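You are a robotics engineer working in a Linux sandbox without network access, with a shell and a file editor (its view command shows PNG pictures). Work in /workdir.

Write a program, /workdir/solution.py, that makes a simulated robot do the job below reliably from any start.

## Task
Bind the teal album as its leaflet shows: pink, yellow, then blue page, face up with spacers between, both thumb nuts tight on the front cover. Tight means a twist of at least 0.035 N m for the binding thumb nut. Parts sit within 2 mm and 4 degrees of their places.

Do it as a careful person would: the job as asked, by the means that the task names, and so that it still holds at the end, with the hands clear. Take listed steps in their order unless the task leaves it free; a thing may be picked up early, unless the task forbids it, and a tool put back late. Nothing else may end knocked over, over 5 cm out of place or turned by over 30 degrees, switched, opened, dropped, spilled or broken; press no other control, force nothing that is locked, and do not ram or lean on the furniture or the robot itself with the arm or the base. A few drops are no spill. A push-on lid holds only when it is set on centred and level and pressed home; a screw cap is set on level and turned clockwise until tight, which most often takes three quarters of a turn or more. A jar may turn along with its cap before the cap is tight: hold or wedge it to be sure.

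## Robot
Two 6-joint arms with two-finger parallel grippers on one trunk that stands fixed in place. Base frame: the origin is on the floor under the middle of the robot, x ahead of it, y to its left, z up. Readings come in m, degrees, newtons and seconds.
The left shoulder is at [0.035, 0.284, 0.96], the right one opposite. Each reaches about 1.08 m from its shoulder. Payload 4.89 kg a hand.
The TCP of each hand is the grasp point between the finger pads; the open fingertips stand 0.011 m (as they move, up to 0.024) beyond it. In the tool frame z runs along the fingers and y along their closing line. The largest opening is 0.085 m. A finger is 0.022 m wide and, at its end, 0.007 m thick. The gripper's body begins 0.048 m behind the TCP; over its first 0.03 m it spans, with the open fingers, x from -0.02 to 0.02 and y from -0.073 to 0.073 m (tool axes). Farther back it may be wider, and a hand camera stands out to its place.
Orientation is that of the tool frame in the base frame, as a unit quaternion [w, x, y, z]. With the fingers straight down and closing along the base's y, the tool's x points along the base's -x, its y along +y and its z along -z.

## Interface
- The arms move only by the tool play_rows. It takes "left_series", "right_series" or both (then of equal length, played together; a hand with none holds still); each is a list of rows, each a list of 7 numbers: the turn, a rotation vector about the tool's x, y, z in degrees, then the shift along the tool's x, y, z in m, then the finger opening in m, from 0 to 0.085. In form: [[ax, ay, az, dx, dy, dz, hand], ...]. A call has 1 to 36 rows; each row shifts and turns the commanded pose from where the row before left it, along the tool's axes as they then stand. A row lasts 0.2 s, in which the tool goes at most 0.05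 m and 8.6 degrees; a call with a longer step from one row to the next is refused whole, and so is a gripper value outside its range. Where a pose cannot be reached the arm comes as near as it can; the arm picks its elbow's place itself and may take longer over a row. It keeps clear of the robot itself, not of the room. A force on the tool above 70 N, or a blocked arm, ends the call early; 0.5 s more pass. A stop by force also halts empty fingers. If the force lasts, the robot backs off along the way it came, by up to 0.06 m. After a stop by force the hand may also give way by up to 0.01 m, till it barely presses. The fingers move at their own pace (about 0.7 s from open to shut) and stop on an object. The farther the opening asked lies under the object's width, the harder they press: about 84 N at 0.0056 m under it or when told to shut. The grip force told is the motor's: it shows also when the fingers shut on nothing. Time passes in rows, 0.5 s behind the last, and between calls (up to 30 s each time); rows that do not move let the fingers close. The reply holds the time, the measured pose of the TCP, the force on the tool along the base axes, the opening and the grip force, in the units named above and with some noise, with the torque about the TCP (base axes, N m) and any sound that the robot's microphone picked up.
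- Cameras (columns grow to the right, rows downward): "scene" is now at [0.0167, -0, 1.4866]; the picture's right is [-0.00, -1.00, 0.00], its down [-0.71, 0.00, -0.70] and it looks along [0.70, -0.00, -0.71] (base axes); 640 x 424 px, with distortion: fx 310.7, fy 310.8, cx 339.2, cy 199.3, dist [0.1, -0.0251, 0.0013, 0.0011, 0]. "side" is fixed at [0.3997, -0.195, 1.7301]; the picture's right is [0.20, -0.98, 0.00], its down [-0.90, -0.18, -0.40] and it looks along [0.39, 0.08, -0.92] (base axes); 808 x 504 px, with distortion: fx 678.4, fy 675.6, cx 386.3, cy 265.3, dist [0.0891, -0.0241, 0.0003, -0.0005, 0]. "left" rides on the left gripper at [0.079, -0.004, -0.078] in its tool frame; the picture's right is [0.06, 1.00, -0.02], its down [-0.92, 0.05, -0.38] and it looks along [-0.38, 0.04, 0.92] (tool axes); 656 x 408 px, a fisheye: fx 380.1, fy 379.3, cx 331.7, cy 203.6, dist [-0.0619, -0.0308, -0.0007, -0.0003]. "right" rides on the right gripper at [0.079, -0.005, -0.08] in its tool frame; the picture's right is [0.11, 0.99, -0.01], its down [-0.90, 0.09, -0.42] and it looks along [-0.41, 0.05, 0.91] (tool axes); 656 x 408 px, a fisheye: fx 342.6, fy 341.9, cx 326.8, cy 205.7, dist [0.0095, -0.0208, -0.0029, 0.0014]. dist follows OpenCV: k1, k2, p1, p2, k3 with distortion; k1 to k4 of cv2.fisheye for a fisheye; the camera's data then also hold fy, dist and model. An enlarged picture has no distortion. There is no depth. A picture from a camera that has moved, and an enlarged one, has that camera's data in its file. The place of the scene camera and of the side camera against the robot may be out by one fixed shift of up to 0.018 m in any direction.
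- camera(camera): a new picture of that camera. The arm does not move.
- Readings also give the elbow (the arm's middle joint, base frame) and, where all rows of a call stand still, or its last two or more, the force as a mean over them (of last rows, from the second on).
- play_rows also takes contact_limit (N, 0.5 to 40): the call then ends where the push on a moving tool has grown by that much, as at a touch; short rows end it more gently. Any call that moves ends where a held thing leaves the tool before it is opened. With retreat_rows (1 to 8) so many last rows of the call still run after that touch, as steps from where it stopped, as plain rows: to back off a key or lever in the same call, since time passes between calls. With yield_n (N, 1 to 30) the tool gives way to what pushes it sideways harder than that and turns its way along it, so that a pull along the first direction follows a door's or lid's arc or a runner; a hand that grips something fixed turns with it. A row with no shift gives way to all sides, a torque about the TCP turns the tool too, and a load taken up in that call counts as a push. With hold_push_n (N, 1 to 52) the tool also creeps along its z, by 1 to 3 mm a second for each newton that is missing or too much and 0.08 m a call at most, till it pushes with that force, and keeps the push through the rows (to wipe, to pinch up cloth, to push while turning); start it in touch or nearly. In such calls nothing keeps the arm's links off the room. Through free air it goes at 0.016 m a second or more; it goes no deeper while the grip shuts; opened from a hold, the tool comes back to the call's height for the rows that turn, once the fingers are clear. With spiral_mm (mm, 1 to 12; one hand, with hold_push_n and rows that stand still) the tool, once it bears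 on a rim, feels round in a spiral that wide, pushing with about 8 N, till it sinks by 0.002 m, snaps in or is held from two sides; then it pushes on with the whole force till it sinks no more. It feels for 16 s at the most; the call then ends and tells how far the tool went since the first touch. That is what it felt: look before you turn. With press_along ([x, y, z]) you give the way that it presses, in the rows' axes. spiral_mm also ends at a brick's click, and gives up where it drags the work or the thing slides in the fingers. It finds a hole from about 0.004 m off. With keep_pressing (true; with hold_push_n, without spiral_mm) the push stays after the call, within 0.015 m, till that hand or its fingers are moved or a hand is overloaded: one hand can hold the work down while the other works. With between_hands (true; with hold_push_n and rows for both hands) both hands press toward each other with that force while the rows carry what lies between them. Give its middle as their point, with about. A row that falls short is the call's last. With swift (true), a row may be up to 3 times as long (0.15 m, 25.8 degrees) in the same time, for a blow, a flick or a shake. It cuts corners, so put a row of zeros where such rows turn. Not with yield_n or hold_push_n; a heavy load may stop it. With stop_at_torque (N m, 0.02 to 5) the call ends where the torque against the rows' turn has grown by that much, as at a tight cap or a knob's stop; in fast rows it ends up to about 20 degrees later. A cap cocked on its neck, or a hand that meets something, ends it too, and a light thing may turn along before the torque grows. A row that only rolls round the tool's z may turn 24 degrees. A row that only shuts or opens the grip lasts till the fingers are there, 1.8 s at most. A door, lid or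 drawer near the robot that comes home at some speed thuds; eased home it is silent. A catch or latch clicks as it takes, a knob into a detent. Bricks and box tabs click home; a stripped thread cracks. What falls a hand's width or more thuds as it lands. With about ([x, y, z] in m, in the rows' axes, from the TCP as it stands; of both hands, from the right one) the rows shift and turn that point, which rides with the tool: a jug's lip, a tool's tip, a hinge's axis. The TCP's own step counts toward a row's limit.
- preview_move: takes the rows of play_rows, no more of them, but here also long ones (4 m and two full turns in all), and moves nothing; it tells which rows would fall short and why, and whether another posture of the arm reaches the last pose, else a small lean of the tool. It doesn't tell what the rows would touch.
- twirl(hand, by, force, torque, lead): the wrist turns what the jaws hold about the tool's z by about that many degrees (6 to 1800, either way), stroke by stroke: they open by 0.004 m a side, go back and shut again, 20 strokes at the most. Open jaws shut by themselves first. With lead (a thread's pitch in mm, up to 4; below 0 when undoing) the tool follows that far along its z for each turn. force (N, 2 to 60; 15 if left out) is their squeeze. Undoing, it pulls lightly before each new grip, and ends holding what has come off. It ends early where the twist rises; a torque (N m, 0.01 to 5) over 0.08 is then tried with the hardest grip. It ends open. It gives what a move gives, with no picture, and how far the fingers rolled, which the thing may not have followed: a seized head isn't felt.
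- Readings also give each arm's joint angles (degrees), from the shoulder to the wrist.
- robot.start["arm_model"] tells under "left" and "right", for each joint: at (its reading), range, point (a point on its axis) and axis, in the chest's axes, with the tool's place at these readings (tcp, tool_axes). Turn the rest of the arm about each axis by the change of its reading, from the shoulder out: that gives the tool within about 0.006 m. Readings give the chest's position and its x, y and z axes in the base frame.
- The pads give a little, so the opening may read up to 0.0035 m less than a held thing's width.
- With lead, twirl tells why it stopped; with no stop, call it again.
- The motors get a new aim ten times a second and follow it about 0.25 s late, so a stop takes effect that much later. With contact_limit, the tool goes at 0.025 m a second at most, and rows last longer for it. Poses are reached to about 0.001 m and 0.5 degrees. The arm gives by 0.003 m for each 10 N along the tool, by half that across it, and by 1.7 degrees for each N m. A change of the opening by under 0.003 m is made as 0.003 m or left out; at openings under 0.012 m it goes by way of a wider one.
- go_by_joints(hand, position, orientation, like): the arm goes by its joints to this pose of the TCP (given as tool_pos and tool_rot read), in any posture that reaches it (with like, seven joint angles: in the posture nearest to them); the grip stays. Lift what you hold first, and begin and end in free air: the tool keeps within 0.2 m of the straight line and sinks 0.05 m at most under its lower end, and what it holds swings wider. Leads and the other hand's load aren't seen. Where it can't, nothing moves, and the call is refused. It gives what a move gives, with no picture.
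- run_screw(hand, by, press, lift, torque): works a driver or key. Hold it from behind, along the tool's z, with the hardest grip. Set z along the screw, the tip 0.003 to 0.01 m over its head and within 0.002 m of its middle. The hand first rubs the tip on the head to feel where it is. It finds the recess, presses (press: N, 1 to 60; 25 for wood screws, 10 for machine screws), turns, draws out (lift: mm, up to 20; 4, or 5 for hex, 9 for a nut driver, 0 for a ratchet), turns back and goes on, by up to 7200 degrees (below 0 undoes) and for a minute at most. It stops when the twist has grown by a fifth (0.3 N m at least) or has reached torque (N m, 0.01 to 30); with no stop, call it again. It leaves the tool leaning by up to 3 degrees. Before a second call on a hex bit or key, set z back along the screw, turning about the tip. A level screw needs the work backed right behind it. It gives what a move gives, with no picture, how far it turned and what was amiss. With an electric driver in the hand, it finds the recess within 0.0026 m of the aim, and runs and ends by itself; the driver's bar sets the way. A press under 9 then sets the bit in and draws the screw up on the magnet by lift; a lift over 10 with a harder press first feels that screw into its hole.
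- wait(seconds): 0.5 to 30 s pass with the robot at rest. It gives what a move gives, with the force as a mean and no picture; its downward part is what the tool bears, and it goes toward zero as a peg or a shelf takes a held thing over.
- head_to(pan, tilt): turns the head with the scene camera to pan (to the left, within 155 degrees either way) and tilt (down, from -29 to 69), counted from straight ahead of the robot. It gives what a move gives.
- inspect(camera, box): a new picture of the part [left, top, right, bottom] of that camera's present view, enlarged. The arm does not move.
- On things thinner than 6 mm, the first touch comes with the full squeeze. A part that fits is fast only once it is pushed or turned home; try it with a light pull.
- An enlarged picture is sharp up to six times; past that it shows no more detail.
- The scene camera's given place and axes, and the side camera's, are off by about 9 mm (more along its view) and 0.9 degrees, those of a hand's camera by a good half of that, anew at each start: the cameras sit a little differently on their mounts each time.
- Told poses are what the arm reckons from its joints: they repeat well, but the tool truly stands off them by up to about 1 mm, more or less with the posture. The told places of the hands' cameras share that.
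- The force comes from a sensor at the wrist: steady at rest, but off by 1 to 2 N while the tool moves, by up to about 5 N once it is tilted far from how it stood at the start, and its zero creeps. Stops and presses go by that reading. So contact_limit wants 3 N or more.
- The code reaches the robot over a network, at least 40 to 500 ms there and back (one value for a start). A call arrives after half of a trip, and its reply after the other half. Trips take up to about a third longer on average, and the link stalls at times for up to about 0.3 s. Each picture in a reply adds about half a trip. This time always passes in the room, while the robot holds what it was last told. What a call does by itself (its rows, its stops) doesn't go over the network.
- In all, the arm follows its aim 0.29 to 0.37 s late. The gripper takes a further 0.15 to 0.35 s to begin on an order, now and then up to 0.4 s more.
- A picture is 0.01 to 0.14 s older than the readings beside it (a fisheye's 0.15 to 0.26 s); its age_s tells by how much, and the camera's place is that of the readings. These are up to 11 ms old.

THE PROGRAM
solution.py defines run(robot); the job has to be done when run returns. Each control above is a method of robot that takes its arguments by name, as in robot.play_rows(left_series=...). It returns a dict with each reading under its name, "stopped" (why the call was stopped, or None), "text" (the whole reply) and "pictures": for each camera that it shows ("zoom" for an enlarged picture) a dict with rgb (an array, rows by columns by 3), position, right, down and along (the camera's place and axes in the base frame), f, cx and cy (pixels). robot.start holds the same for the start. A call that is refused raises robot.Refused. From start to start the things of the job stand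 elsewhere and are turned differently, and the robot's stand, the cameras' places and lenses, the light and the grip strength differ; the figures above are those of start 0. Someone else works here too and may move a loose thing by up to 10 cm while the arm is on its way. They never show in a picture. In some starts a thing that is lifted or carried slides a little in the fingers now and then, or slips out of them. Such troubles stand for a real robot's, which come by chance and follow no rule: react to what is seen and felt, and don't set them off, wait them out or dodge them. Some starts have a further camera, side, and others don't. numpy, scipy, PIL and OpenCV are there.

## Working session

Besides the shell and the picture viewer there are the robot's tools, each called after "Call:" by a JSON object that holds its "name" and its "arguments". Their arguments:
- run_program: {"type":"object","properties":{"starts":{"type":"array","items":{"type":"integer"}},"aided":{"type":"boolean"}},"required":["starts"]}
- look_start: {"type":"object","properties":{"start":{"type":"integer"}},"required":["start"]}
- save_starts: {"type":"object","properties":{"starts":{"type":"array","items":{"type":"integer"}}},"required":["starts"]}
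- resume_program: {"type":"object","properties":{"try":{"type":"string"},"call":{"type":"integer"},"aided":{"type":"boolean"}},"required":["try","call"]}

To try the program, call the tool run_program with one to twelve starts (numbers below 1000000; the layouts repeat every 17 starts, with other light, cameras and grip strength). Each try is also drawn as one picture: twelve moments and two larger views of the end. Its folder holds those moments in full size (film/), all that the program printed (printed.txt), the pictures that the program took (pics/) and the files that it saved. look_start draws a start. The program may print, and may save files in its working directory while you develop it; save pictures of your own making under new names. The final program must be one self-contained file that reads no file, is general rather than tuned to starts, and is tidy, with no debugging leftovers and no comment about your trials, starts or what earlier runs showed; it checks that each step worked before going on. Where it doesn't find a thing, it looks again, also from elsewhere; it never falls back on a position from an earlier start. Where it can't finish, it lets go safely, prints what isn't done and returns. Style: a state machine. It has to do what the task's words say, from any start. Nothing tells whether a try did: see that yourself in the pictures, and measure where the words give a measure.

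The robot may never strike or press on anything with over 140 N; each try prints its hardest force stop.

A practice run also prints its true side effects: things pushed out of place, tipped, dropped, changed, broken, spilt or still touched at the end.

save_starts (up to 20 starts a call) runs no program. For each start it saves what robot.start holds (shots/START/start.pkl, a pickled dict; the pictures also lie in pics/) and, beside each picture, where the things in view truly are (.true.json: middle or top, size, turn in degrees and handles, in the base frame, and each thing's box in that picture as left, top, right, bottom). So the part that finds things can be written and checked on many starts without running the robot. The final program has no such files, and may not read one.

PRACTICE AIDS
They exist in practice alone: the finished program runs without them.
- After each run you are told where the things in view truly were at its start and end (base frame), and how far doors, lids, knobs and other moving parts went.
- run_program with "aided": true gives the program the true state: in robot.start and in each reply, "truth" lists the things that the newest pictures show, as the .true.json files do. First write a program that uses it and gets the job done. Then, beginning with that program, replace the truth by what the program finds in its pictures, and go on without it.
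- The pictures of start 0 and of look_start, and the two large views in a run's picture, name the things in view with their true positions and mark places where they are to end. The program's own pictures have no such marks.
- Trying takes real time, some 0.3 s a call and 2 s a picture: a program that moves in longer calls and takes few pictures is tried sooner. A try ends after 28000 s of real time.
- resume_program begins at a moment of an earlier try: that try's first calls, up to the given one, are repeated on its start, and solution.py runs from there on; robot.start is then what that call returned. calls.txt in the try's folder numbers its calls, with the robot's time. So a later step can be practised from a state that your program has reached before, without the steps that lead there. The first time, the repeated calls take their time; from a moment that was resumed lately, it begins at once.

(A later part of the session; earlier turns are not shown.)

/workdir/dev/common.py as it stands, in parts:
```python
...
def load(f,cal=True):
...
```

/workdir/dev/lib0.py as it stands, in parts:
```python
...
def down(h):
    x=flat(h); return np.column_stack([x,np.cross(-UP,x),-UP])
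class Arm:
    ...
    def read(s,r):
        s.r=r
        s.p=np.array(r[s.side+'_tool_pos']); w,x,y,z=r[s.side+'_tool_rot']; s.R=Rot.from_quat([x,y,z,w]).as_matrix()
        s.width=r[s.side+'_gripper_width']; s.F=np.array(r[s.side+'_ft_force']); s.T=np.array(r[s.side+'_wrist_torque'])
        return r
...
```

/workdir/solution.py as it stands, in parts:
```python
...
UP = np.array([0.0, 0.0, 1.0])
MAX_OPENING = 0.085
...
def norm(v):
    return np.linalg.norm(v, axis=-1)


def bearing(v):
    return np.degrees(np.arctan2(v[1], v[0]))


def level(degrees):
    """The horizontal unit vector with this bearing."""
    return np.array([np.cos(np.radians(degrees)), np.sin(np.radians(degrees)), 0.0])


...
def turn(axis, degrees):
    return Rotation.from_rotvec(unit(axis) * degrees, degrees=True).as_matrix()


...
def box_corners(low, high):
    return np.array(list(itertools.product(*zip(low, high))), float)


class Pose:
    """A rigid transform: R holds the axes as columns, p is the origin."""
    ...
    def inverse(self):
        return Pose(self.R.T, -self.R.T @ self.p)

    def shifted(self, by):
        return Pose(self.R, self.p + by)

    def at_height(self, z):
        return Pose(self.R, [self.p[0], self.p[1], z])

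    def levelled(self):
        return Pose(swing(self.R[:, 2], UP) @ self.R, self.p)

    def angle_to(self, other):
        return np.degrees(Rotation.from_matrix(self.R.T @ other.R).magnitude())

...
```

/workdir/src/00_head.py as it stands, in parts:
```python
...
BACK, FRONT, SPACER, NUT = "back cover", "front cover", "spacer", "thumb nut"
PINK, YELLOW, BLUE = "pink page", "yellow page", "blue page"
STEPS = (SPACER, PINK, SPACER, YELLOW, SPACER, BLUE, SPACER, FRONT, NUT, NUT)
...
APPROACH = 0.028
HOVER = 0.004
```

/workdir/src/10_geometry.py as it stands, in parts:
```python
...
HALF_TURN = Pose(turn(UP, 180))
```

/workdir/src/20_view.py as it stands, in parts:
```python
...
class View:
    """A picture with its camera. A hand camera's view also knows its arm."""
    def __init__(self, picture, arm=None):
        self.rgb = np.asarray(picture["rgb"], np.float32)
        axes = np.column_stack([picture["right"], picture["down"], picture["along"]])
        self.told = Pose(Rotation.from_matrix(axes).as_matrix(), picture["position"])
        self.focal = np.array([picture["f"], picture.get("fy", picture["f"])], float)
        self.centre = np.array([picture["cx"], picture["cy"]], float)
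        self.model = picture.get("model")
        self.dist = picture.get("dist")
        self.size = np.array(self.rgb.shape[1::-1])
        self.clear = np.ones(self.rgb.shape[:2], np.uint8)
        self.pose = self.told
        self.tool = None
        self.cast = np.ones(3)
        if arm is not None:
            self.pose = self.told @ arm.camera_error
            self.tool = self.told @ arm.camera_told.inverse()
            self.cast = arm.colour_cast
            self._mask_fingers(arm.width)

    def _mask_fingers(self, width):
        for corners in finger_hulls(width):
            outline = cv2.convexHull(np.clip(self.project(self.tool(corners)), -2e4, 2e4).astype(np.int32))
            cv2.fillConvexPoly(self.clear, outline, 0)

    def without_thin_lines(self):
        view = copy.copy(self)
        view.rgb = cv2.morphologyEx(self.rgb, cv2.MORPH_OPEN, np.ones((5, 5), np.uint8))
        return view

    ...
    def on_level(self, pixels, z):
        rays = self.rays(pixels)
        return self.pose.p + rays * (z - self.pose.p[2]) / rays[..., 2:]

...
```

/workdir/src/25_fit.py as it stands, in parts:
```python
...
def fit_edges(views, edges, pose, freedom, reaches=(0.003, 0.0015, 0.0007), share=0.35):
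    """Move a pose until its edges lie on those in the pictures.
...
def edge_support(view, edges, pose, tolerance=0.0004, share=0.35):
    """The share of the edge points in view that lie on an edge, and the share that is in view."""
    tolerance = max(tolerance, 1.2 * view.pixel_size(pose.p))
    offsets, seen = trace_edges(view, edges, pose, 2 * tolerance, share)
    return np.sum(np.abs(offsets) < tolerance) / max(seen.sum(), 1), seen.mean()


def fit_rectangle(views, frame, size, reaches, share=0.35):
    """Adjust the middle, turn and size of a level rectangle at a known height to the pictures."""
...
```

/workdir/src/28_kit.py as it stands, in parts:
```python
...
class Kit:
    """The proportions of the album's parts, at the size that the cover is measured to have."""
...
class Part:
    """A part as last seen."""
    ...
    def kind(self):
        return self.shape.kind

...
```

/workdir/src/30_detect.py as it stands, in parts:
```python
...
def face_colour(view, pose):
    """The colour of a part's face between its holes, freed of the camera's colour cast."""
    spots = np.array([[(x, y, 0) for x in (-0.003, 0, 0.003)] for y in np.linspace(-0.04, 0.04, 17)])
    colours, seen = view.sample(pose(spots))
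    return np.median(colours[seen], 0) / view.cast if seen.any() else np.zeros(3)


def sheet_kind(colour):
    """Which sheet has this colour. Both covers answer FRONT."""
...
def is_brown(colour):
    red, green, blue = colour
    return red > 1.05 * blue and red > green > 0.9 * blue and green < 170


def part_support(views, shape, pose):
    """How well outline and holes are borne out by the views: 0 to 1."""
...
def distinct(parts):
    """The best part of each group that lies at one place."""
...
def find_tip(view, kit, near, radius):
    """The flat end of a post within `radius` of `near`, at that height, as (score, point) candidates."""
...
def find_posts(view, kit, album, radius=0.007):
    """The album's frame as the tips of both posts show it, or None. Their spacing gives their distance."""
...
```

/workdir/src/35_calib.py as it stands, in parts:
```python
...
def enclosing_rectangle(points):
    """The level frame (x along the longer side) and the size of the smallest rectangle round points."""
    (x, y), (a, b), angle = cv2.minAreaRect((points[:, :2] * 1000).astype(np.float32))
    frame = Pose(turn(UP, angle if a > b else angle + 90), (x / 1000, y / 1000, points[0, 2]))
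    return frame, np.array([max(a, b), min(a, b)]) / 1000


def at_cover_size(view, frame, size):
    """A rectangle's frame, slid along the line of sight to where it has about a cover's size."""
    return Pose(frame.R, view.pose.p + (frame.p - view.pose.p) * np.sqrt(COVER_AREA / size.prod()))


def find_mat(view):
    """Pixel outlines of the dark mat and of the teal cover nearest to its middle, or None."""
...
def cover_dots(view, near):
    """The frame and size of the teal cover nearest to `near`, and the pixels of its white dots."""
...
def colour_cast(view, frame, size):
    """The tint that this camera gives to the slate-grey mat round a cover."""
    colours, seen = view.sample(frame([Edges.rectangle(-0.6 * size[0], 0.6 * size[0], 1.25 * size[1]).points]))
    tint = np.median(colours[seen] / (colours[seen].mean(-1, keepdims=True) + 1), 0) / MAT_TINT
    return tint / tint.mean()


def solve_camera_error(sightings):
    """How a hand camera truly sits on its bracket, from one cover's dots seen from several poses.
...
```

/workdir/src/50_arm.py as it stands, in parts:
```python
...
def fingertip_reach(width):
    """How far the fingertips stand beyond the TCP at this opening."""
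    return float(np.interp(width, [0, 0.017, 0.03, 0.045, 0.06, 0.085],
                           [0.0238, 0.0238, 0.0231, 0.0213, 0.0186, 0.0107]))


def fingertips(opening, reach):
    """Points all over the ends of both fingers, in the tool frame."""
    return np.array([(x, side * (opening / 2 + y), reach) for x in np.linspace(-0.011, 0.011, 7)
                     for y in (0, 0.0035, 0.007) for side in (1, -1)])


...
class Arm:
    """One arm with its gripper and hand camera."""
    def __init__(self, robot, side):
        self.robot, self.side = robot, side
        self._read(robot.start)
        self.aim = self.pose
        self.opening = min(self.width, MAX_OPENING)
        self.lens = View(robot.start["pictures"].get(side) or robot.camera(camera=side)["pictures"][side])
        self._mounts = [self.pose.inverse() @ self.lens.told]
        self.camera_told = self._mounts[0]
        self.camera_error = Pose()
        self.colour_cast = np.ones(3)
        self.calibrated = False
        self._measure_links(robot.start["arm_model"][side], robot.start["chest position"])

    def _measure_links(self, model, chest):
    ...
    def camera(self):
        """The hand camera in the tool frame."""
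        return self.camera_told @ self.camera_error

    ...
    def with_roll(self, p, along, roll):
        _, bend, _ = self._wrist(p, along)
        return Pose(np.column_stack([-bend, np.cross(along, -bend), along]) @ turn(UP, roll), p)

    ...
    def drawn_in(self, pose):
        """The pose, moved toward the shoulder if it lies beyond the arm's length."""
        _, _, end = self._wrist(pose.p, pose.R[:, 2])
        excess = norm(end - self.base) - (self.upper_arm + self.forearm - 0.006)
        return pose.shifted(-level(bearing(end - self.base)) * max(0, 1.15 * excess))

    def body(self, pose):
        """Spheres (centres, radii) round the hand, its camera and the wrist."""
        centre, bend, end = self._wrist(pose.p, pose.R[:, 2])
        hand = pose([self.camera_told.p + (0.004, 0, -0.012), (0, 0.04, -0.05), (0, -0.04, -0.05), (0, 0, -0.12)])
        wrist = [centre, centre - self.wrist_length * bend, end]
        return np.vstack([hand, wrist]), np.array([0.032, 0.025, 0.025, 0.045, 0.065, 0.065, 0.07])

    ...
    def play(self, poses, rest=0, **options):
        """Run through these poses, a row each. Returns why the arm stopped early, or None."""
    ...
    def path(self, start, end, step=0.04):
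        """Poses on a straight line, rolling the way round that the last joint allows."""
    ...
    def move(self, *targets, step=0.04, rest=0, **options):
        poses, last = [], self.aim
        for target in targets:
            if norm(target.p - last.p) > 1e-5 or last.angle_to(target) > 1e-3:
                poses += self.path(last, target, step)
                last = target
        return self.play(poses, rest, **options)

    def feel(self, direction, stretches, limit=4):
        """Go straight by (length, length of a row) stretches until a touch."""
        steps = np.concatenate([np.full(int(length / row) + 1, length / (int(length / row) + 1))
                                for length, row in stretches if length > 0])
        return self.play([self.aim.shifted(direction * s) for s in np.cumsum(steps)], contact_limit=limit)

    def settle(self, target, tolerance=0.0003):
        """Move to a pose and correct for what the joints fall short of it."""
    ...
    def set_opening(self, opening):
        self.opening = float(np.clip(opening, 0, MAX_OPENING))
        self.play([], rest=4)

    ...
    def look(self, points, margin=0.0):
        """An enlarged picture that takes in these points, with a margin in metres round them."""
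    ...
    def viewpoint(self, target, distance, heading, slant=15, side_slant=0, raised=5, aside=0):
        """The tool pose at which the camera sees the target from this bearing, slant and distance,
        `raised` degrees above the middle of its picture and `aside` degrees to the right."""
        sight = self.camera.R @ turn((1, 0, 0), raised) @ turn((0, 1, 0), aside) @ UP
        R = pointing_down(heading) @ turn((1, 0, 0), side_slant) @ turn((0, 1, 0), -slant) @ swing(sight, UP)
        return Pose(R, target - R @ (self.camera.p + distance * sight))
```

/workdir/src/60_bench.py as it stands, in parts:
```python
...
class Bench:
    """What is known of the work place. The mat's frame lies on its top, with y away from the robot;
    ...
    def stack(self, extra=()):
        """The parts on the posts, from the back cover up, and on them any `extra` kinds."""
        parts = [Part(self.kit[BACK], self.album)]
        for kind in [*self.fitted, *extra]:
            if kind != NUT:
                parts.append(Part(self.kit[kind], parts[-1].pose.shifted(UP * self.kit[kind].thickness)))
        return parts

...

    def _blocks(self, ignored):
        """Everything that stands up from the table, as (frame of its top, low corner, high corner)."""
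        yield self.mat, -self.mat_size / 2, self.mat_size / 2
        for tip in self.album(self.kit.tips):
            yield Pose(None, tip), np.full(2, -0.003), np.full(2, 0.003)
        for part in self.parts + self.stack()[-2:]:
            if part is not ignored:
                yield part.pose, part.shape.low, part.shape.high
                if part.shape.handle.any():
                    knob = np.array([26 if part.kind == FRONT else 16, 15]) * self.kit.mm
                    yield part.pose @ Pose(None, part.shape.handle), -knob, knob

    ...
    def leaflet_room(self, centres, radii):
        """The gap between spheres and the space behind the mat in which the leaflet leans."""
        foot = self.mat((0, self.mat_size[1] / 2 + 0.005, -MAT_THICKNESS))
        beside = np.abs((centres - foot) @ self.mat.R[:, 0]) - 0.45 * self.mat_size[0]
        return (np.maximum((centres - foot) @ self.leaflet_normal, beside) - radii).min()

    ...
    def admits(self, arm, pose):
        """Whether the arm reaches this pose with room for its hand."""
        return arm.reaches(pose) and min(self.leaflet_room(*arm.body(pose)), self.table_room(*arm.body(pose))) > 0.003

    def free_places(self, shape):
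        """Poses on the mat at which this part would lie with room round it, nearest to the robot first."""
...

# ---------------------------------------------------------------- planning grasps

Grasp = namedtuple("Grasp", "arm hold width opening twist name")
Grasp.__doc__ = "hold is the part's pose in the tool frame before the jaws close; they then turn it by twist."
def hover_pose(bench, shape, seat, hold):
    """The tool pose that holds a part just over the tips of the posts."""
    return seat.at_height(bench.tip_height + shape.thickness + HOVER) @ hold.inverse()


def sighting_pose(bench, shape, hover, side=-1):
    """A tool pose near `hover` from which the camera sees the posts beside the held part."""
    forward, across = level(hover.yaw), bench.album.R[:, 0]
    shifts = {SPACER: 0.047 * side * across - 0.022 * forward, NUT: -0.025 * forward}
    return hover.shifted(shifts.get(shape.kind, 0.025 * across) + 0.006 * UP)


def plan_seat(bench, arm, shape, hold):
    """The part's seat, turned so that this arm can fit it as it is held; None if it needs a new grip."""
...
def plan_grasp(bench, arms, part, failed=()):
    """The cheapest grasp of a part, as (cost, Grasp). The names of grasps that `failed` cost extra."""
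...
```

```bash
cd /workdir && cat >> src/30_detect.py <<'E'


def find_parts(view, kit, kinds, around, radius):
    """Parts of these kinds that rest at about the height of `around`."""
    parts = []
    for finder, group, height in ((find_sheets, {PINK, YELLOW, BLUE, FRONT}, 2.5), (find_spacers, {SPACER}, 6),
                                  (find_nuts, {NUT}, 11)):
        if group & set(kinds):
            parts += finder(view, kit, around + UP * height * kit.mm, radius)
    return [part for part in parts if part.kind in kinds]


def refit(views, part, freedom, reaches=(0.004, 0.002, 0.001, 0.0006)):
    """A part's pose, adjusted to new pictures. Its score tells how well the last of them bears it out."""
    pose = fit_edges(views, part.shape.edges, part.pose, freedom, reaches)
    return Part(part.shape, pose, part_support(views[-1:], part.shape, pose))
E
cat > src/80_job.py <<'E'


# ---------------------------------------------------------------- the job

class State(Enum):
    ORIENT = auto()
    CALIBRATE = auto()
    SURVEY = auto()
    CHOOSE = auto()
    SEARCH = auto()
    GRASP = auto()
    ALIGN = auto()
    SET_DOWN = auto()
    THREAD = auto()
    SCREW = auto()
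    VERIFY = auto()
    RECOVER = auto()
    FINISH = auto()
    GIVE_UP = auto()
    END = auto()


class Setback(Exception):
    """A step did not go as it should."""


class Job:
    """The state machine. Each state is a method that returns the next state."""

    # Distance, turn from the arm's own side, slant, side slant and place in the picture (up, right).
    CALIBRATION_VIEWS = ((0.32, 0, 18, 0, 5, 0), (0.3, -15, 15, 15, 10, 28), (0.2, -65, 20, 0, 8, 0),
                         (0.21, -20, 38, 0, 4, 0), (0.2, 0, 20, 18, 8, -10), (0.2, 10, 20, -18, 8, 10),
                         (0.3, 15, 15, -15, 10, -28), (0.2, 65, 18, 0, 8, 0), (0.3, 100, 12, 0, 16, 0))
    MAX_SETBACKS = 10

    def __init__(self, robot):
        self.robot = robot
        self.arms = [Arm(robot, side) for side in ("right", "left")]
        self.arm = None
        self.facing, self.head_tilt = robot.start["head pan, tilt"]
        self.park_height = max(arm.pose.p[2] for arm in self.arms) + 0.1
        self.overview = self.cover = self.bench = None
        self.part = self.close_view = self.hold = self.held_width = self.seat = None
        self.setbacks, self.failed_grasps = 0, []

    def run(self):
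        state = State.ORIENT
        while state is not State.END:
            state = self.step(state)

    def step(self, state):
        try:
            return getattr(self, state.name.lower())()
        except (Setback, self.robot.Refused) as trouble:
            print(f"{state.name}, {self.wanted}: {trouble}")
            self.setbacks += 1
            if state is State.GIVE_UP:
                return State.END
            return State.RECOVER if self.setbacks <= self.MAX_SETBACKS else State.GIVE_UP

    @property
    def remaining(self):
        return STEPS[len(self.bench.fitted):] if self.bench else STEPS

    @property
    def wanted(self):
        return (self.remaining or STEPS[-1:])[0]

    @property
    def shape(self):
        return self.bench.kit[self.wanted]

    @property
    def ready_arms(self):
        return [arm for arm in self.arms if arm.calibrated]

    # -- moving and looking

    @staticmethod
    def expect_free(stopped):
        if stopped:
            raise Setback(f"the arm stopped ({stopped})")

    def park(self, arm):
        place = Pose(None, arm.base + 0.36 * level(self.facing + 45 * np.sign(arm.base[1])))
        self.arm = arm
        self.travel(arm.with_roll(place.at_height(self.park_height).p, -UP, 0), rest=0)
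        self.arm = None

    def use(self, arm):
        """Only one arm is over the table at a time."""
        if self.arm not in (None, arm):
            self.park(self.arm)
        self.arm = arm

    def cleared(self, pose):
        """The pose, moved so that the hand and its load pass over the posts and before the leaflet."""
        arm, bench = self.arm, self.bench
        if self.cover is None:
            return arm.drawn_in(pose.at_height(self.park_height))
        centres, radii = arm.body(pose)
        points = pose(fingertips(max(arm.width, arm.opening), fingertip_reach(min(arm.width, arm.opening))))
        if self.hold:
            points = np.vstack([points, (pose @ self.hold)(self.shape.corners)])
        centres, radii = np.vstack([centres, points]), np.append(radii, np.zeros(len(points)))
        shift = UP * max(0, self.cover.p[2] + 0.062 - (centres[:, 2] - radii).min())
        if bench:
            shift += bench.leaflet_normal * max(0, 0.003 - bench.leaflet_room(centres + shift, radii))
        return arm.drawn_in(pose.shifted(shift))

    def travel(self, target, rest=4):
        way = [self.cleared(pose) for pose in [self.arm.aim] + self.arm.path(self.arm.aim, target, 0.036)]
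        self.expect_free(self.arm.move(*way, target, step=0.045, rest=rest))

    def look_at(self, target, distance, margin, arms=None, aside=0):
        """Take the nearest hand that can see a place there, and return its picture."""
        arms = sorted(arms or self.ready_arms, key=lambda a: norm(a.base - target) - 0.1 * (a is self.arm))
        for slant, arm in itertools.product((14, 24, 34, 44, 54), arms):
            pose = arm.viewpoint(target, distance, bearing(arm.base - target) + aside, slant, raised=35 * distance)
            if self.bench.admits(arm, pose):
                self.use(arm)
                if not self.hold:
                    arm.opening = MAX_OPENING
                self.travel(self.cleared(pose))
                return arm.look(target, margin)
        return None

    def back_off(self, distance, direction=UP):
        """Draw the hand straight out of where it is."""
        self.expect_free(self.arm.move(self.arm.drawn_in(self.arm.aim.shifted(direction * distance)), step=0.012))

    def let_go(self):
        self.arm.set_opening(max(self.arm.width, self.held_width) + 0.009)
        self.hold = None

    def rise_over_posts(self):
        arm = self.arm
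        lowest = arm.aim(fingertips(arm.width, fingertip_reach(arm.width)))[:, 2].min()
        self.back_off(max(0.0, self.cover.p[2] + 0.062 - lowest))

    # -- getting to know the work place

    def orient(self):
        """Find the mat and the cover in its middle with the scene camera."""
        for swerve in (0, -35, 35, -70, 70):
            self.facing = self.robot.start["head pan, tilt"][0] + swerve
            for arm in self.arms if abs(self.facing) < 50 else ():
                self.park(arm)
            self.robot.head_to(pan=self.facing, tilt=self.head_tilt)
            view = View(self.robot.camera(camera="scene")["pictures"]["scene"])
            outlines = find_mat(view)
            if outlines:
                self.overview = (view, *outlines)
                self.cover = at_cover_size(view, *enclosing_rectangle(view.on_level(outlines[1], 0)))
                return State.CALIBRATE
        print("The mat with the album's parts is not in sight.")
        return State.GIVE_UP

    def sight_cover(self, arm):
        sightings = []
        for distance, aside, *angles in self.CALIBRATION_VIEWS:
            pose = arm.viewpoint(self.cover.p, distance, bearing(arm.base - self.cover.p) + aside, *angles)
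            pose = arm.drawn_in(pose) if not sightings or norm(arm.drawn_in(pose).p - pose.p) < 0.03 else None
            if pose:
                self.travel(self.cleared(pose))
                view = arm.look(self.cover(box_corners((-0.065, -0.05, 0), (0.065, 0.05, 0.02))),
                                0.015 if sightings else 0.12)
                seen = cover_dots(view, self.cover)
                if not sightings and seen:
                    self.cover = at_cover_size(view, *seen[:2])
                    view = arm.look(self.cover.p, 0.1)
                    seen = cover_dots(view, self.cover)
                if seen:
                    sightings.append((view, *seen))
                elif not sightings:
                    break
        if len(sightings) < 6:
            raise Setback("the cover was not seen from enough sides")
        return sightings

    def calibrate(self):
        """Find how each hand camera sits, and with that the album's place and size."""
        arms = sorted(self.arms, key=lambda a: norm(a.base - self.cover.p))
        for arm in reversed(arms):
            if arm.calibrated or (arm is not arms[0] and norm((arm.base - self.cover.p)[:2]) > 0.92):
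                continue
            self.use(arm)
            sightings = self.sight_cover(arm)
            error, height, disagreement = solve_camera_error(sightings)
            if disagreement > 0.001:
                raise Setback("the pictures of the cover disagree")
            arm.camera_error, arm.calibrated = error, True
            arm.colour_cast = np.median([colour_cast(*sighting[:3]) for sighting in sightings], 0)
            self.cover = self.cover.at_height(height)
            views = [view.recalibrated(arm) for view, *_ in sightings]
            self.bench = measure_bench(views, self.cover, *self.overview) or self.bench
        if self.bench is None:
            arms[0].forget_calibration()
            raise Setback("no posts were seen on the cover")
        return State.SURVEY

    def note(self, found):
        """Add newly seen parts to those that are known, leaving out what is on the posts."""
        bench = self.bench
        loose = [part for part in found if not bench.is_fitted(part)]
        bench.parts = distinct(loose + bench.parts)

    def survey(self):
        """Look over the whole mat and its surroundings."""
        bench, views = self.bench, []
        bench.parts = []
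        spots = [bench.mat((x * bench.mat_size[0], 0, 0)) for x in (-0.42, 0, 0.42)]
        for spot in sorted(spots, key=lambda p: norm(p - (self.arm or self.arms[0]).base)):
            view = self.look_at(spot, 0.38, 0.25)
            if view:
                views.append(view.without_thin_lines())
                self.note(find_parts(view, bench.kit, self.remaining, spot, 0.25))
        bench.mat, bench.mat_size = fit_rectangle(views, bench.mat, bench.mat_size, (0.018, 0.008, 0.003), 0.6)
        return State.CHOOSE

    def search(self):
        """Look for the wanted part from nearer by, beginning where it was last seen."""
        bench = self.bench
        last = self.part.middle if self.part else bench.album.p
        spots = [bench.mat((x * bench.mat_size[0], y, 0)) for x in (-0.56, -0.28, 0, 0.28, 0.56) for y in (-0.1, 0.08)]
        spots = [np.append(last[:2], bench.mat.p[2])] + sorted(spots, key=lambda p: norm(p - last))
        for spot in spots:
            view = self.look_at(spot, 0.3, 0.19, aside=(0, 35, -35)[self.setbacks % 3])
            if view:
                self.note(find_parts(view, bench.kit, self.remaining, spot, 0.19))
            if any(part.kind == self.wanted and part.score > 0.7 for part in bench.parts):
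                return State.CHOOSE
        raise Setback("it is nowhere to be seen")

    # -- picking a part up

    def choose(self):
        """Take a close look at the handiest part of the wanted kind."""
        bench = self.bench
        if not self.remaining:
            return State.FINISH
        parts = [part for part in bench.parts if part.kind == self.wanted and part.score > 0.6]
        if not parts:
            return State.SEARCH
        plans = [plan_grasp(bench, self.ready_arms, part, self.failed_grasps) for part in parts]
        best = int(np.argmin([cost + 50 * (part.score < 0.7) for part, (cost, _) in zip(parts, plans)]))
        self.part, grasp = parts[best], plans[best][1]
        bench.parts.remove(self.part)
        margin = norm(self.shape.high - self.shape.low) / 2 + 0.025
        view = self.look_at(self.part.middle, 0.21, margin, grasp and [grasp.arm])
        seen = [refit([view], self.part, (4, 4, 0.004, 0.004))] if view else []
        if view and seen[0].score < 0.9:
            seen += find_parts(view, bench.kit, [self.wanted], self.part.middle - UP * self.shape.thickness, margin)
        seen = [part for part in distinct(seen) if part.score > 0.68 and not bench.is_fitted(part)]
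        if not seen:
            raise Setback("it is not where it was seen")
        self.part, self.close_view = min(seen, key=lambda part: norm(part.middle - self.part.middle)), view
        return State.GRASP

    def grasp(self):
        """Bring the open fingers over the part, look once more, go down and close."""
        bench, shape = self.bench, self.shape
        part = self.part.settled()
        _, grasp = plan_grasp(bench, [self.arm], part, self.failed_grasps)
        self.note([part])
        if grasp is None:
            raise Setback("there is no way to grasp it")
        arm = self.arm
        arm.opening = grasp.opening
        self.travel((part.pose @ grasp.hold.inverse()).shifted(part.pose.R[:, 2] * APPROACH))
        view = arm.look(part.pose(shape.corners), 0.008)
        seen = refit([self.close_view, view], part, (0.1, 0.1, 0.003, 0.003) if shape.kind == NUT else (4, 3, 0.003, 0.003))
        if seen.score < 0.55:
            raise Setback("it is no longer between the fingers")
        self.part = seen.settled()
        self.failed_grasps.append(grasp.name)
        target, normal = self.part.pose @ grasp.hold.inverse(), self.part.pose.R[:, 2]
        self.expect_free(arm.settle(target.shifted(normal * 0.013), 0.0004 if shape.kind == NUT else 0.001))
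        if arm.feel(-normal, [((arm.pose.p - target.p) @ normal, 0.0012)]):
            if (arm.pose.p - target.p) @ normal > shape.handle_height - 0.003:
                raise Setback("a finger landed on something")
            self.back_off(0.001, normal)
        arm.set_opening(0)
        if not -0.004 < arm.width - grasp.width < 0.002:
            arm.set_opening(grasp.opening)
            raise Setback("the fingers did not close on it")
        bench.parts = [other for other in bench.parts if other.kind != shape.kind or norm(other.middle - part.middle) > 0.012]
        self.hold = arm.pose.inverse() @ self.part.pose @ Pose(turn(UP, grasp.twist))
        self.held_width = arm.width
        self.back_off(APPROACH)
        return State.ALIGN if plan_seat(bench, arm, shape, self.hold) else State.SET_DOWN

    def set_down(self):
        """Lay the part on a free place on the mat, to take it anew from there."""
        arm, bench, shape = self.arm, self.bench, self.shape
        for place in bench.free_places(shape):
            pose = place @ self.hold.inverse()
            if bench.admits(arm, pose) and plan_grasp(bench, self.ready_arms, Part(shape, place))[0] < 5:
                break
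        else:
            raise Setback("there is no free place to set it down")
        self.travel(pose.shifted(UP * 0.02), rest=1)
        if arm.feel(-UP, [(0.012, 0.002), (0.012, 0.001)]):
            self.back_off(0.001)
        self.let_go()
        self.back_off(APPROACH)
        self.note([Part(shape, place)])
        self.setbacks += 1
        return State.CHOOSE

    # -- putting it on the posts

    def align(self):
        """See the held part and the posts in one picture."""
        arm, bench, shape = self.arm, self.bench, self.shape
        for side in (-1, 1, -1):
            seat = plan_seat(bench, arm, shape, self.hold)
            if seat is None:
                return State.SET_DOWN
            self.travel(self.cleared(sighting_pose(bench, shape, hover_pose(bench, shape, seat, self.hold), side)))
            tips = seat.at_height(bench.tip_height)(shape.holes)
            held = Part(shape, arm.pose @ self.hold)
            views = [arm.look(held.pose(shape.corners), 0.008)] if shape.knob else []
            views.append(arm.look(np.vstack([tips, held.pose(1.6 * shape.holes)]), 0.016))
            held = refit(views, held, (1, 0.1, 0.002, 0.0005) if shape.kind == NUT else (4, 4, 0.004, 0.003))
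            if held.score < 0.55:
                raise Setback("it does not sit in the fingers as it did")
            self.hold = views[-1].tool.inverse() @ held.pose
            if shape.kind == NUT:
                found = find_tip(views[-1], bench.kit, tips[0], 0.008)
                album = bench.album.shifted(found[0][1] - tips[0]) if found else None
            else:
                album = find_posts(views[-1], bench.kit, bench.album, 0.009)
            if album:
                self.seat = album @ bench.album.inverse() @ seat
                bench.album = album
                return State.SCREW if shape.kind == NUT else State.THREAD
        raise Setback("the posts are not where they were")

    def thread(self):
        """Lower the part over both posts, all the way down."""
        arm, shape = self.arm, self.shape
        hover = hover_pose(self.bench, shape, self.seat, self.hold)
        self.expect_free(arm.move(hover.shifted(UP * 0.004), step=0.015) or arm.settle(hover))
        entry = HOVER + 0.004
        arm.feel(-UP, [(entry, 0.0008), (hover.p[2] - (self.seat @ self.hold.inverse()).p[2] - entry - 0.003, 0.003),
                       (0.0045, 0.0008)], limit=5)
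        gap = (arm.pose @ self.hold).p[2] - self.seat.p[2]
        if gap > 0.003:
            raise Setback(f"it stuck {1000 * gap:.0f} mm above its seat")
        self.let_go()
        self.rise_over_posts()
        return State.VERIFY

    def screw(self):
        return State.END

    def verify(self):
        """See that the part lies on the stack."""
        arm, bench, shape = self.arm, self.bench, self.shape
        part = Part(shape, self.seat)
        arm.set_opening(MAX_OPENING)
        for aside in (None, 40, -40):
            view = (arm.look(self.seat(shape.corners), 0.012) if aside is None
                    else self.look_at(part.middle, 0.2, 0.1, [arm], aside))
            if view and lies_at(view, part):
                bench.fitted.append(shape.kind)
                self.part, self.setbacks, self.failed_grasps = None, 0, []
                return State.CHOOSE
        raise Setback("it is not seen on its seat")

    # -- trouble and ending

    def recover(self):
        if self.bench is None:
            return State.ORIENT
        arm = self.arm
        if arm is None:
            return State.CHOOSE
        arm.play([], rest=3)
        if self.hold and arm.width < 0.5 * self.held_width:
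            self.part = Part(self.shape, arm.pose @ self.hold)
            self.hold = None
        self.rise_over_posts()
        return State.ALIGN if self.hold else State.CHOOSE

    def finish(self):
        self.use(None)
        print("The album is bound and both thumb nuts are tight.")
        return State.END

    def give_up(self):
        print("Not done:", ", ".join(self.remaining))
        return State.END


def run(robot):
    Job(robot).run()
E
cat >> src/30_detect.py <<'E'


def lies_at(view, part):
    """Whether the picture shows a part of this kind at this pose."""
    pose = fit_edges([view], part.shape.outline, part.pose, (1, 1, 0.001, 0.001), (0.002, 0.001))
    colour = face_colour(view, pose)
    return (norm(pose.p - part.pose.p) < 0.0025 and pose.angle_to(part.pose) < 4
            and edge_support(view, part.shape.outline, pose)[0] > 0.55
            and (is_brown(colour) if part.kind == SPACER else sheet_kind(colour) == part.kind))
E
python3 - <<'E'
p='/workdir/src/60_bench.py';s=open(p).read()
s=s.replace('''    def _blocks(self''','''    def is_fitted(self, part):
        """Whether something that was seen is one of the parts on the posts."""
        holes = self.album.inverse()(part.pose(part.shape.holes))[:, None, :2]
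        return part.kind in self.fitted and norm(holes - self.kit.tips[:, :2]).min(1).max() < 0.014

    def _blocks(self''')
s=s.replace('''

# ---------------------------------------------------------------- planning grasps''','''

def measure_bench(views, cover, overview, mat_outline, cover_outline):
    """The bench, from calibrated views of the back cover and the scene camera's outlines; None without posts."""
    cover, size, _ = next(filter(None, (cover_dots(view, cover) for view in views)))
    cover, size = fit_rectangle(views, cover, size, (0.003, 0.0015, 0.001))
    kit = Kit(size.sum() * 132 / 232)
    ways = [frame @ Pose(None, -kit[BACK].middle) for frame in (cover, cover @ HALF_TURN)]
    album = next((way for view in views for way in ways if find_posts(view, kit, way, 0.004)), None)
    if album is None:
        return None
    height = cover.p[2] - kit[BACK].thickness
    offset = cover.p - enclosing_rectangle(overview.on_level(cover_outline, cover.p[2]))[0].p
    mat, mat_size = enclosing_rectangle(overview.on_level(mat_outline, height) + offset)
    return Bench(kit, mat if mat.R[:, 1] @ mat.p > 0 else mat @ HALF_TURN, mat_size, album)


# ---------------------------------------------------------------- planning grasps''')
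open(p,'w').write(s)
p='/workdir/src/28_kit.py';s=open(p).read()
s+='''
    def settled(self):
        """The part, taken to lie level if it nearly does."""
        if self.pose.tilt > 2.5:
            return self
        pose = self.pose.levelled()
        return Part(self.shape, pose.shifted(self.middle - pose(self.shape.middle)), self.score)
'''
open(p,'w').write(s)
p='/workdir/src/20_view.py';s=open(p).read()
s=s.replace('''            self.pose = self.told @ arm.camera_error
            self.tool = self.told @ arm.camera_told.inverse()
            self.cast = arm.colour_cast
            self._mask_fingers(arm.width)
''','''            self.recalibrated(arm)
            self._mask_fingers(arm.width)

    def recalibrated(self, arm):
        self.pose = self.told @ arm.camera_error
        self.tool = self.told @ arm.camera_told.inverse()
        self.cast = arm.colour_cast
        return self
''')
open(p,'w').write(s)
p='/workdir/src/50_arm.py';s=open(p).read()
s=s.replace('''        self.camera_error = Pose()
        self.colour_cast = np.ones(3)
        self.calibrated = False
        self._measure_links(robot.start["arm_model"][side], robot.start["chest position"])
''','''        self.forget_calibration()
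        self._measure_links(robot.start["arm_model"][side], robot.start["chest position"])

    def forget_calibration(self):
        self.camera_error, self.colour_cast, self.calibrated = Pose(), np.ones(3), False
''')
open(p,'w').write(s)
E
cat > dev/tail.py <<'E'


# ---- dev wrapper
import pickle, traceback, time as _time, base64, io, zlib
class _Rec:
    def __init__(s, robot):
        s._r = robot; s.start = robot.start; s.Refused = robot.Refused; s.log = []; s.notes = []
    def __getattr__(s, name):
        if name.startswith('_'): raise AttributeError(name)
        def call(**kw):
            try: r = getattr(s._r, name)(**kw)
            except s.Refused as e:
                s.log.append((name, kw, str(e))); s.notes.append(f'   #{len(s.log)} REFUSED {e}'); raise
            q = dict(r); q['pictures'] = {k: {a: b for a, b in p.items() if a != 'rgb'} for k, p in (r.get('pictures') or {}).items()}
            s.log.append((name, kw, q))
            if r.get('stopped') or name == 'twirl': s.notes.append(f'   #{len(s.log)} {name} stopped: {r["stopped"]}')
            return r
        return call
def _freeze(o):
    class P(pickle.Pickler):
        def persistent_id(s, x):
            if isinstance(x, _Rec): return 'robot'
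            if isinstance(x, np.ndarray) and x.size > 100000: return 'big'
            if isinstance(x, type) and x.__name__ in ('Job','Arm','Pose','Bench','Kit','Shape','Part','Edges','View'): return x.__name__
    b = io.BytesIO(); P(b, 2).dump(o); return b.getvalue()
def _thaw(b, robot):
    class U(pickle.Unpickler):
        def persistent_load(s, k): return robot if k == 'robot' else None if k == 'big' else globals()[k]
    return U(io.BytesIO(b)).load()
_RESUME = None
_EXPERIMENT = None
def run(robot):
    R = _Rec(robot); states = []
    try:
        if _RESUME:
            job = _thaw(zlib.decompress(base64.b64decode(_RESUME[1])), R); state = State[_RESUME[0]]
            if _EXPERIMENT: state = _EXPERIMENT(job) or State.END
        else:
            job = Job(R); state = State.ORIENT
        while state is not State.END:
            states.append((len(R.log), state.name, _freeze(job)))
            a = job.arm
            R.notes.append('#%d t%.0f cpu%.0f %s %s %s' % (len(R.log), max(x.reply['clock'] for x in job.arms), _time.process_time(), state.name, job.wanted, a.side + ' w%.1f F%s' % (a.width * 1e3, a.force) if a else '')
                + (' hold %s tilt %.1f' % ((job.hold.p * 1e3).round(1), 180 - job.hold.tilt) if job.hold else '') + (' album %s %.1f' % ((job.bench.album.p * 1e3).round(1), job.bench.album.yaw) if state.name in ('THREAD', 'SCREW', 'SURVEY') else ''))
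            state = job.step(state)
    except Exception:
        print(traceback.format_exc()[-900:])
    finally:
        open('notes.txt', 'w').write('\n'.join(R.notes) + '\n')
        st = dict(robot.start); st['pictures'] = {k: {a: (b if a != 'rgb' else np.shape(b)) for a, b in p.items()} for k, p in (st.get('pictures') or {}).items()}
        pickle.dump(dict(start=st, log=R.log, states=states), open('log.pkl', 'wb'))
E
cat > dev/build.sh <<'E'
#!/bin/bash
# build.sh [final] | build.sh resume RUN CALL [experiment.py]
cd /workdir; cat src/*.py > solution.py
[ "$1" = final ] || cat dev/tail.py >> solution.py
if [ "$1" = resume ]; then python3 - "$2" "$3" >> solution.py <<'P'
import sys,pickle,base64,zlib
s=[s for s in pickle.load(open(f'/workdir/runs/{sys.argv[1]}/log.pkl','rb'))['states'] if s[0]==int(sys.argv[2])][-1]
print('_RESUME =',repr((s[1],base64.b64encode(zlib.compress(s[2])).decode())))
P
[ -n "$4" ] && cat "$4" >> solution.py; fi
python3 -m py_compile solution.py && wc solution.py; rm -rf __pycache__
E
chmod +x dev/build.sh; dev/build.sh; python3 -c "
import pickle;print(pickle.load(open('/workdir/shots/0/start.pkl','rb')).keys())"
```

```text
 1644  9147 77786 solution.py
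dict_keys(['stopped', 'text', 'clock', 'left_tool_pos', 'left_tool_rot', 'left_ft_force', 'left_wrist_torque', 'left_gripper_width', 'left_grip_force', 'left_joint angles', 'left_elbow', 'right_tool_pos', 'right_tool_rot', 'right_ft_force', 'right_wrist_torque', 'right_gripper_width', 'right_grip_force', 'right_joint angles', 'right_elbow', 'chest position', 'chest axes', 'head pan, tilt', 'pictures', 'arm_model'])
```

Call:
{"name": "run_program", "arguments": {"starts": [0,12,19]}}

```text
start 0: the program ran to its end; ended at 356 s after 171 calls; force stops 0; side effects: al spacer2 is still touched; picture: runs/008_start0/film.png
truly, at the start (base frame, m): spacer strip middle [0.599, 0.218, 0.752], turned 171.0 degrees; pink album page middle [0.94, -0.141, 0.753], turned -45.0 degrees; spacer strip middle [0.665, 0.323, 0.746], turned -55.0 degrees; yellow album page middle [0.61, 0.048, 0.753], turned -48.0 degrees; spacer strip middle [0.931, -0.329, 0.752], turned 27.0 degrees; blue album page middle [0.7, 0.129, 0.753], turned -51.0 degrees; spacer strip middle [0.999, -0.247, 0.752], turned 155.0 degrees; album front cover middle [0.854, -0.238, 0.753], turned 141.0 degrees; binding thumb nut middle [0.69, -0.087, 0.753], turned 24.0 degrees; binding thumb nut middle [0.729, -0.147, 0.753], turned -25.0 degrees; album leaflet middle [0.936, 0.179, 0.875], turned -41.0 degrees; album back cover middle [0.794, -0.032, 0.773], turned -48.0 degrees; album parts board middle [0.775, -0.047, 0.745], turned -48.0 degrees
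truly, at the end (base frame, m): spacer strip middle [0.76, 0.005, 0.755], turned 132.0 degrees; pink album page middle [0.94, -0.141, 0.753], turned -45.0 degrees; spacer strip middle [0.665, 0.323, 0.746], turned -55.0 degrees; yellow album page middle [0.61, 0.048, 0.753], turned -48.0 degrees; spacer strip middle [0.76, 0.006, 0.794], turned 132.0 degrees; blue album page middle [0.7, 0.129, 0.753], turned -51.0 degrees; spacer strip middle [0.999, -0.247, 0.752], turned 155.0 degrees; album front cover middle [0.854, -0.238, 0.753], turned 141.0 degrees; binding thumb nut middle [0.69, -0.087, 0.753], turned 24.0 degrees; binding thumb nut middle [0.729, -0.147, 0.753], turned -25.0 degrees; album back cover middle [0.796, -0.035, 0.773], turned -48.0 degrees; album parts board middle [0.775, -0.047, 0.745], turned -48.0 degrees; album leaflet middle [0.936, 0.179, 0.875], turned -41.0 degrees; yellow t-shirt middle [0.484, 0.806, 0.744], its own corners (two of the hem, then the upper outer ends) [[0.431, 0.557, 0.744], [0.231, 0.782, 0.745], [0.407, 1.045, 0.745], [0.713, 0.701, 0.745]], the middle of its top edge [0.619, 0.926, 0.744], 100% lying open
VERIFY, spacer: it is not seen on its seat
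THREAD, spacer: it stuck 7 mm above its seat
THREAD, spacer: it stuck 39 mm above its seat
THREAD, spacer: it stuck 39 mm above its seat
THREAD, spacer: it stuck 39 mm above its seat
THREAD, spacer: it stuck 39 mm above its seat
THREAD, spacer: it stuck 39 mm above its seat
THREAD, spacer: it stuck 7 mm above its seat
THREAD, spacer: it stuck 7 mm above its seat
THREAD, spacer: it stuck 39 mm above its seat
THREAD, spacer: it stuck 39 mm above its seat
Not done: spacer, pink page, spacer, yellow page, spacer, blue page, spacer, front cover, thumb nut, thumb nut

start 12: the program ran to its end; ended at 278 s after 148 calls; force stops 0; side effects: al spacer2 is still touched; picture: runs/008_start12/film.png
truly, at the start (base frame, m): spacer strip middle [0.447, -0.148, 0.744], turned -170.0 degrees; pink album page middle [0.677, -0.642, 0.747], turned -82.0 degrees; spacer strip middle [0.632, -0.194, 0.746], turned -80.0 degrees; yellow album page middle [0.522, -0.3, 0.747], turned -85.0 degrees; spacer strip middle [0.601, -0.783, 0.746], turned -59.0 degrees; blue album page middle [0.647, -0.289, 0.747], turned -88.0 degrees; spacer strip middle [0.761, -0.808, 0.74], turned 84.0 degrees; album front cover middle [0.538, -0.651, 0.747], turned 106.0 degrees; binding thumb nut middle [0.48, -0.462, 0.747], turned 33.0 degrees; binding thumb nut middle [0.493, -0.56, 0.747], turned -52.0 degrees; album parts board middle [0.599, -0.471, 0.739], turned -85.0 degrees; album back cover middle [0.624, -0.471, 0.767], turned -85.0 degrees
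truly, at the end (base frame, m): spacer strip middle [0.62, -0.424, 0.749], turned 96.0 degrees; pink album page middle [0.677, -0.642, 0.747], turned -82.0 degrees; spacer strip middle [0.632, -0.194, 0.746], turned -80.0 degrees; yellow album page middle [0.522, -0.3, 0.747], turned -85.0 degrees; spacer strip middle [0.62, -0.424, 0.786], turned -84.0 degrees; blue album page middle [0.647, -0.289, 0.747], turned -88.0 degrees; spacer strip middle [0.592, -0.389, 0.746], turned 94.0 degrees; album front cover middle [0.538, -0.651, 0.747], turned 106.0 degrees; binding thumb nut middle [0.48, -0.462, 0.747], turned 33.0 degrees; binding thumb nut middle [0.493, -0.56, 0.747], turned -52.0 degrees; album back cover middle [0.625, -0.476, 0.767], turned -84.0 degrees; album parts board middle [0.599, -0.471, 0.739], turned -85.0 degrees; album leaflet middle [0.885, -0.463, 0.869], turned -88.0 degrees
GRASP, spacer: it is no longer between the fingers
THREAD, spacer: it stuck 7 mm above its seat
THREAD, spacer: it stuck 45 mm above its seat
THREAD, spacer: it stuck 37 mm above its seat
THREAD, spacer: it stuck 37 mm above its seat
THREAD, spacer: it stuck 7 mm above its seat
THREAD, spacer: it stuck 7 mm above its seat
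THREAD, spacer: it stuck 7 mm above its seat
THREAD, spacer: it stuck 37 mm above its seat
THREAD, spacer: it stuck 37 mm above its seat
Not done: spacer, pink page, spacer, yellow page, spacer, blue page, spacer, front cover, thumb nut, thumb nut

start 19: the program ran to its end; ended at 415 s after 289 calls; force stops 0; side effects: al yellow is still touched; picture: runs/008_start19/film.png
truly, at the start (base frame, m): spacer strip middle [0.381, 0.309, 0.753], turned -128.0 degrees; pink album page middle [0.832, 0.047, 0.756], turned -37.0 degrees; spacer strip middle [0.436, 0.42, 0.75], turned -87.0 degrees; yellow album page middle [0.485, 0.179, 0.756], turned -40.0 degrees; spacer strip middle [0.824, -0.173, 0.755], turned -125.0 degrees; blue album page middle [0.562, 0.272, 0.756], turned -43.0 degrees; spacer strip middle [0.876, -0.158, 0.753], turned -125.0 degrees; album front cover middle [0.743, -0.04, 0.757], turned 139.0 degrees; binding thumb nut middle [0.561, 0.056, 0.757], turned -69.0 degrees; binding thumb nut middle [0.607, 0.005, 0.757], turned 86.0 degrees; album leaflet middle [0.853, 0.327, 0.879], turned -42.0 degrees; album parts board middle [0.659, 0.113, 0.749], turned -40.0 degrees; album back cover middle [0.675, 0.129, 0.776], turned -40.0 degrees; phrase stamp leaflet middle [1.077, 0.427, 0.879], turned -40.0 degrees
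truly, at the end (base frame, m): spacer strip middle [0.636, 0.164, 0.767], turned -40.0 degrees; pink album page middle [0.674, 0.132, 0.766], turned -40.0 degrees; spacer strip middle [0.636, 0.163, 0.758], turned -40.0 degrees; yellow album page middle [0.695, 0.118, 0.822], turned -40.0 degrees; spacer strip middle [0.824, -0.173, 0.755], turned -125.0 degrees; blue album page middle [0.562, 0.272, 0.756], turned -43.0 degrees; spacer strip middle [0.876, -0.158, 0.753], turned -125.0 degrees; album front cover middle [0.743, -0.04, 0.757], turned 139.0 degrees; binding thumb nut middle [0.561, 0.056, 0.757], turned -69.0 degrees; binding thumb nut middle [0.607, 0.005, 0.757], turned 86.0 degrees; album back cover middle [0.675, 0.13, 0.776], turned -40.0 degrees; album parts board middle [0.659, 0.113, 0.749], turned -40.0 degrees; album leaflet middle [0.853, 0.327, 0.879], turned -42.0 degrees
THREAD, pink page: it stuck 16 mm above its seat
ALIGN, pink page: the posts are not where they were
THREAD, spacer: it stuck 28 mm above its seat
THREAD, spacer: it stuck 27 mm above its seat
THREAD, spacer: it stuck 28 mm above its seat
ALIGN, yellow page: the posts are not where they were
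ALIGN, yellow page: the posts are not where they were
ALIGN, yellow page: the posts are not where they were
ALIGN, yellow page: the posts are not where they were
ALIGN, yellow page: the posts are not where they were
ALIGN, yellow page: the posts are not where they were
ALIGN, yellow page: the posts are not where they were
ALIGN, yellow page: the posts are not where they were
ALIGN, yellow page: the posts are not where they were
ALIGN, yellow page: the posts are not where they were
ALIGN, yellow page: the posts are not where they were
Not done: yellow page, spacer, blue page, spacer, front cover, thumb nut, thumb nut
```

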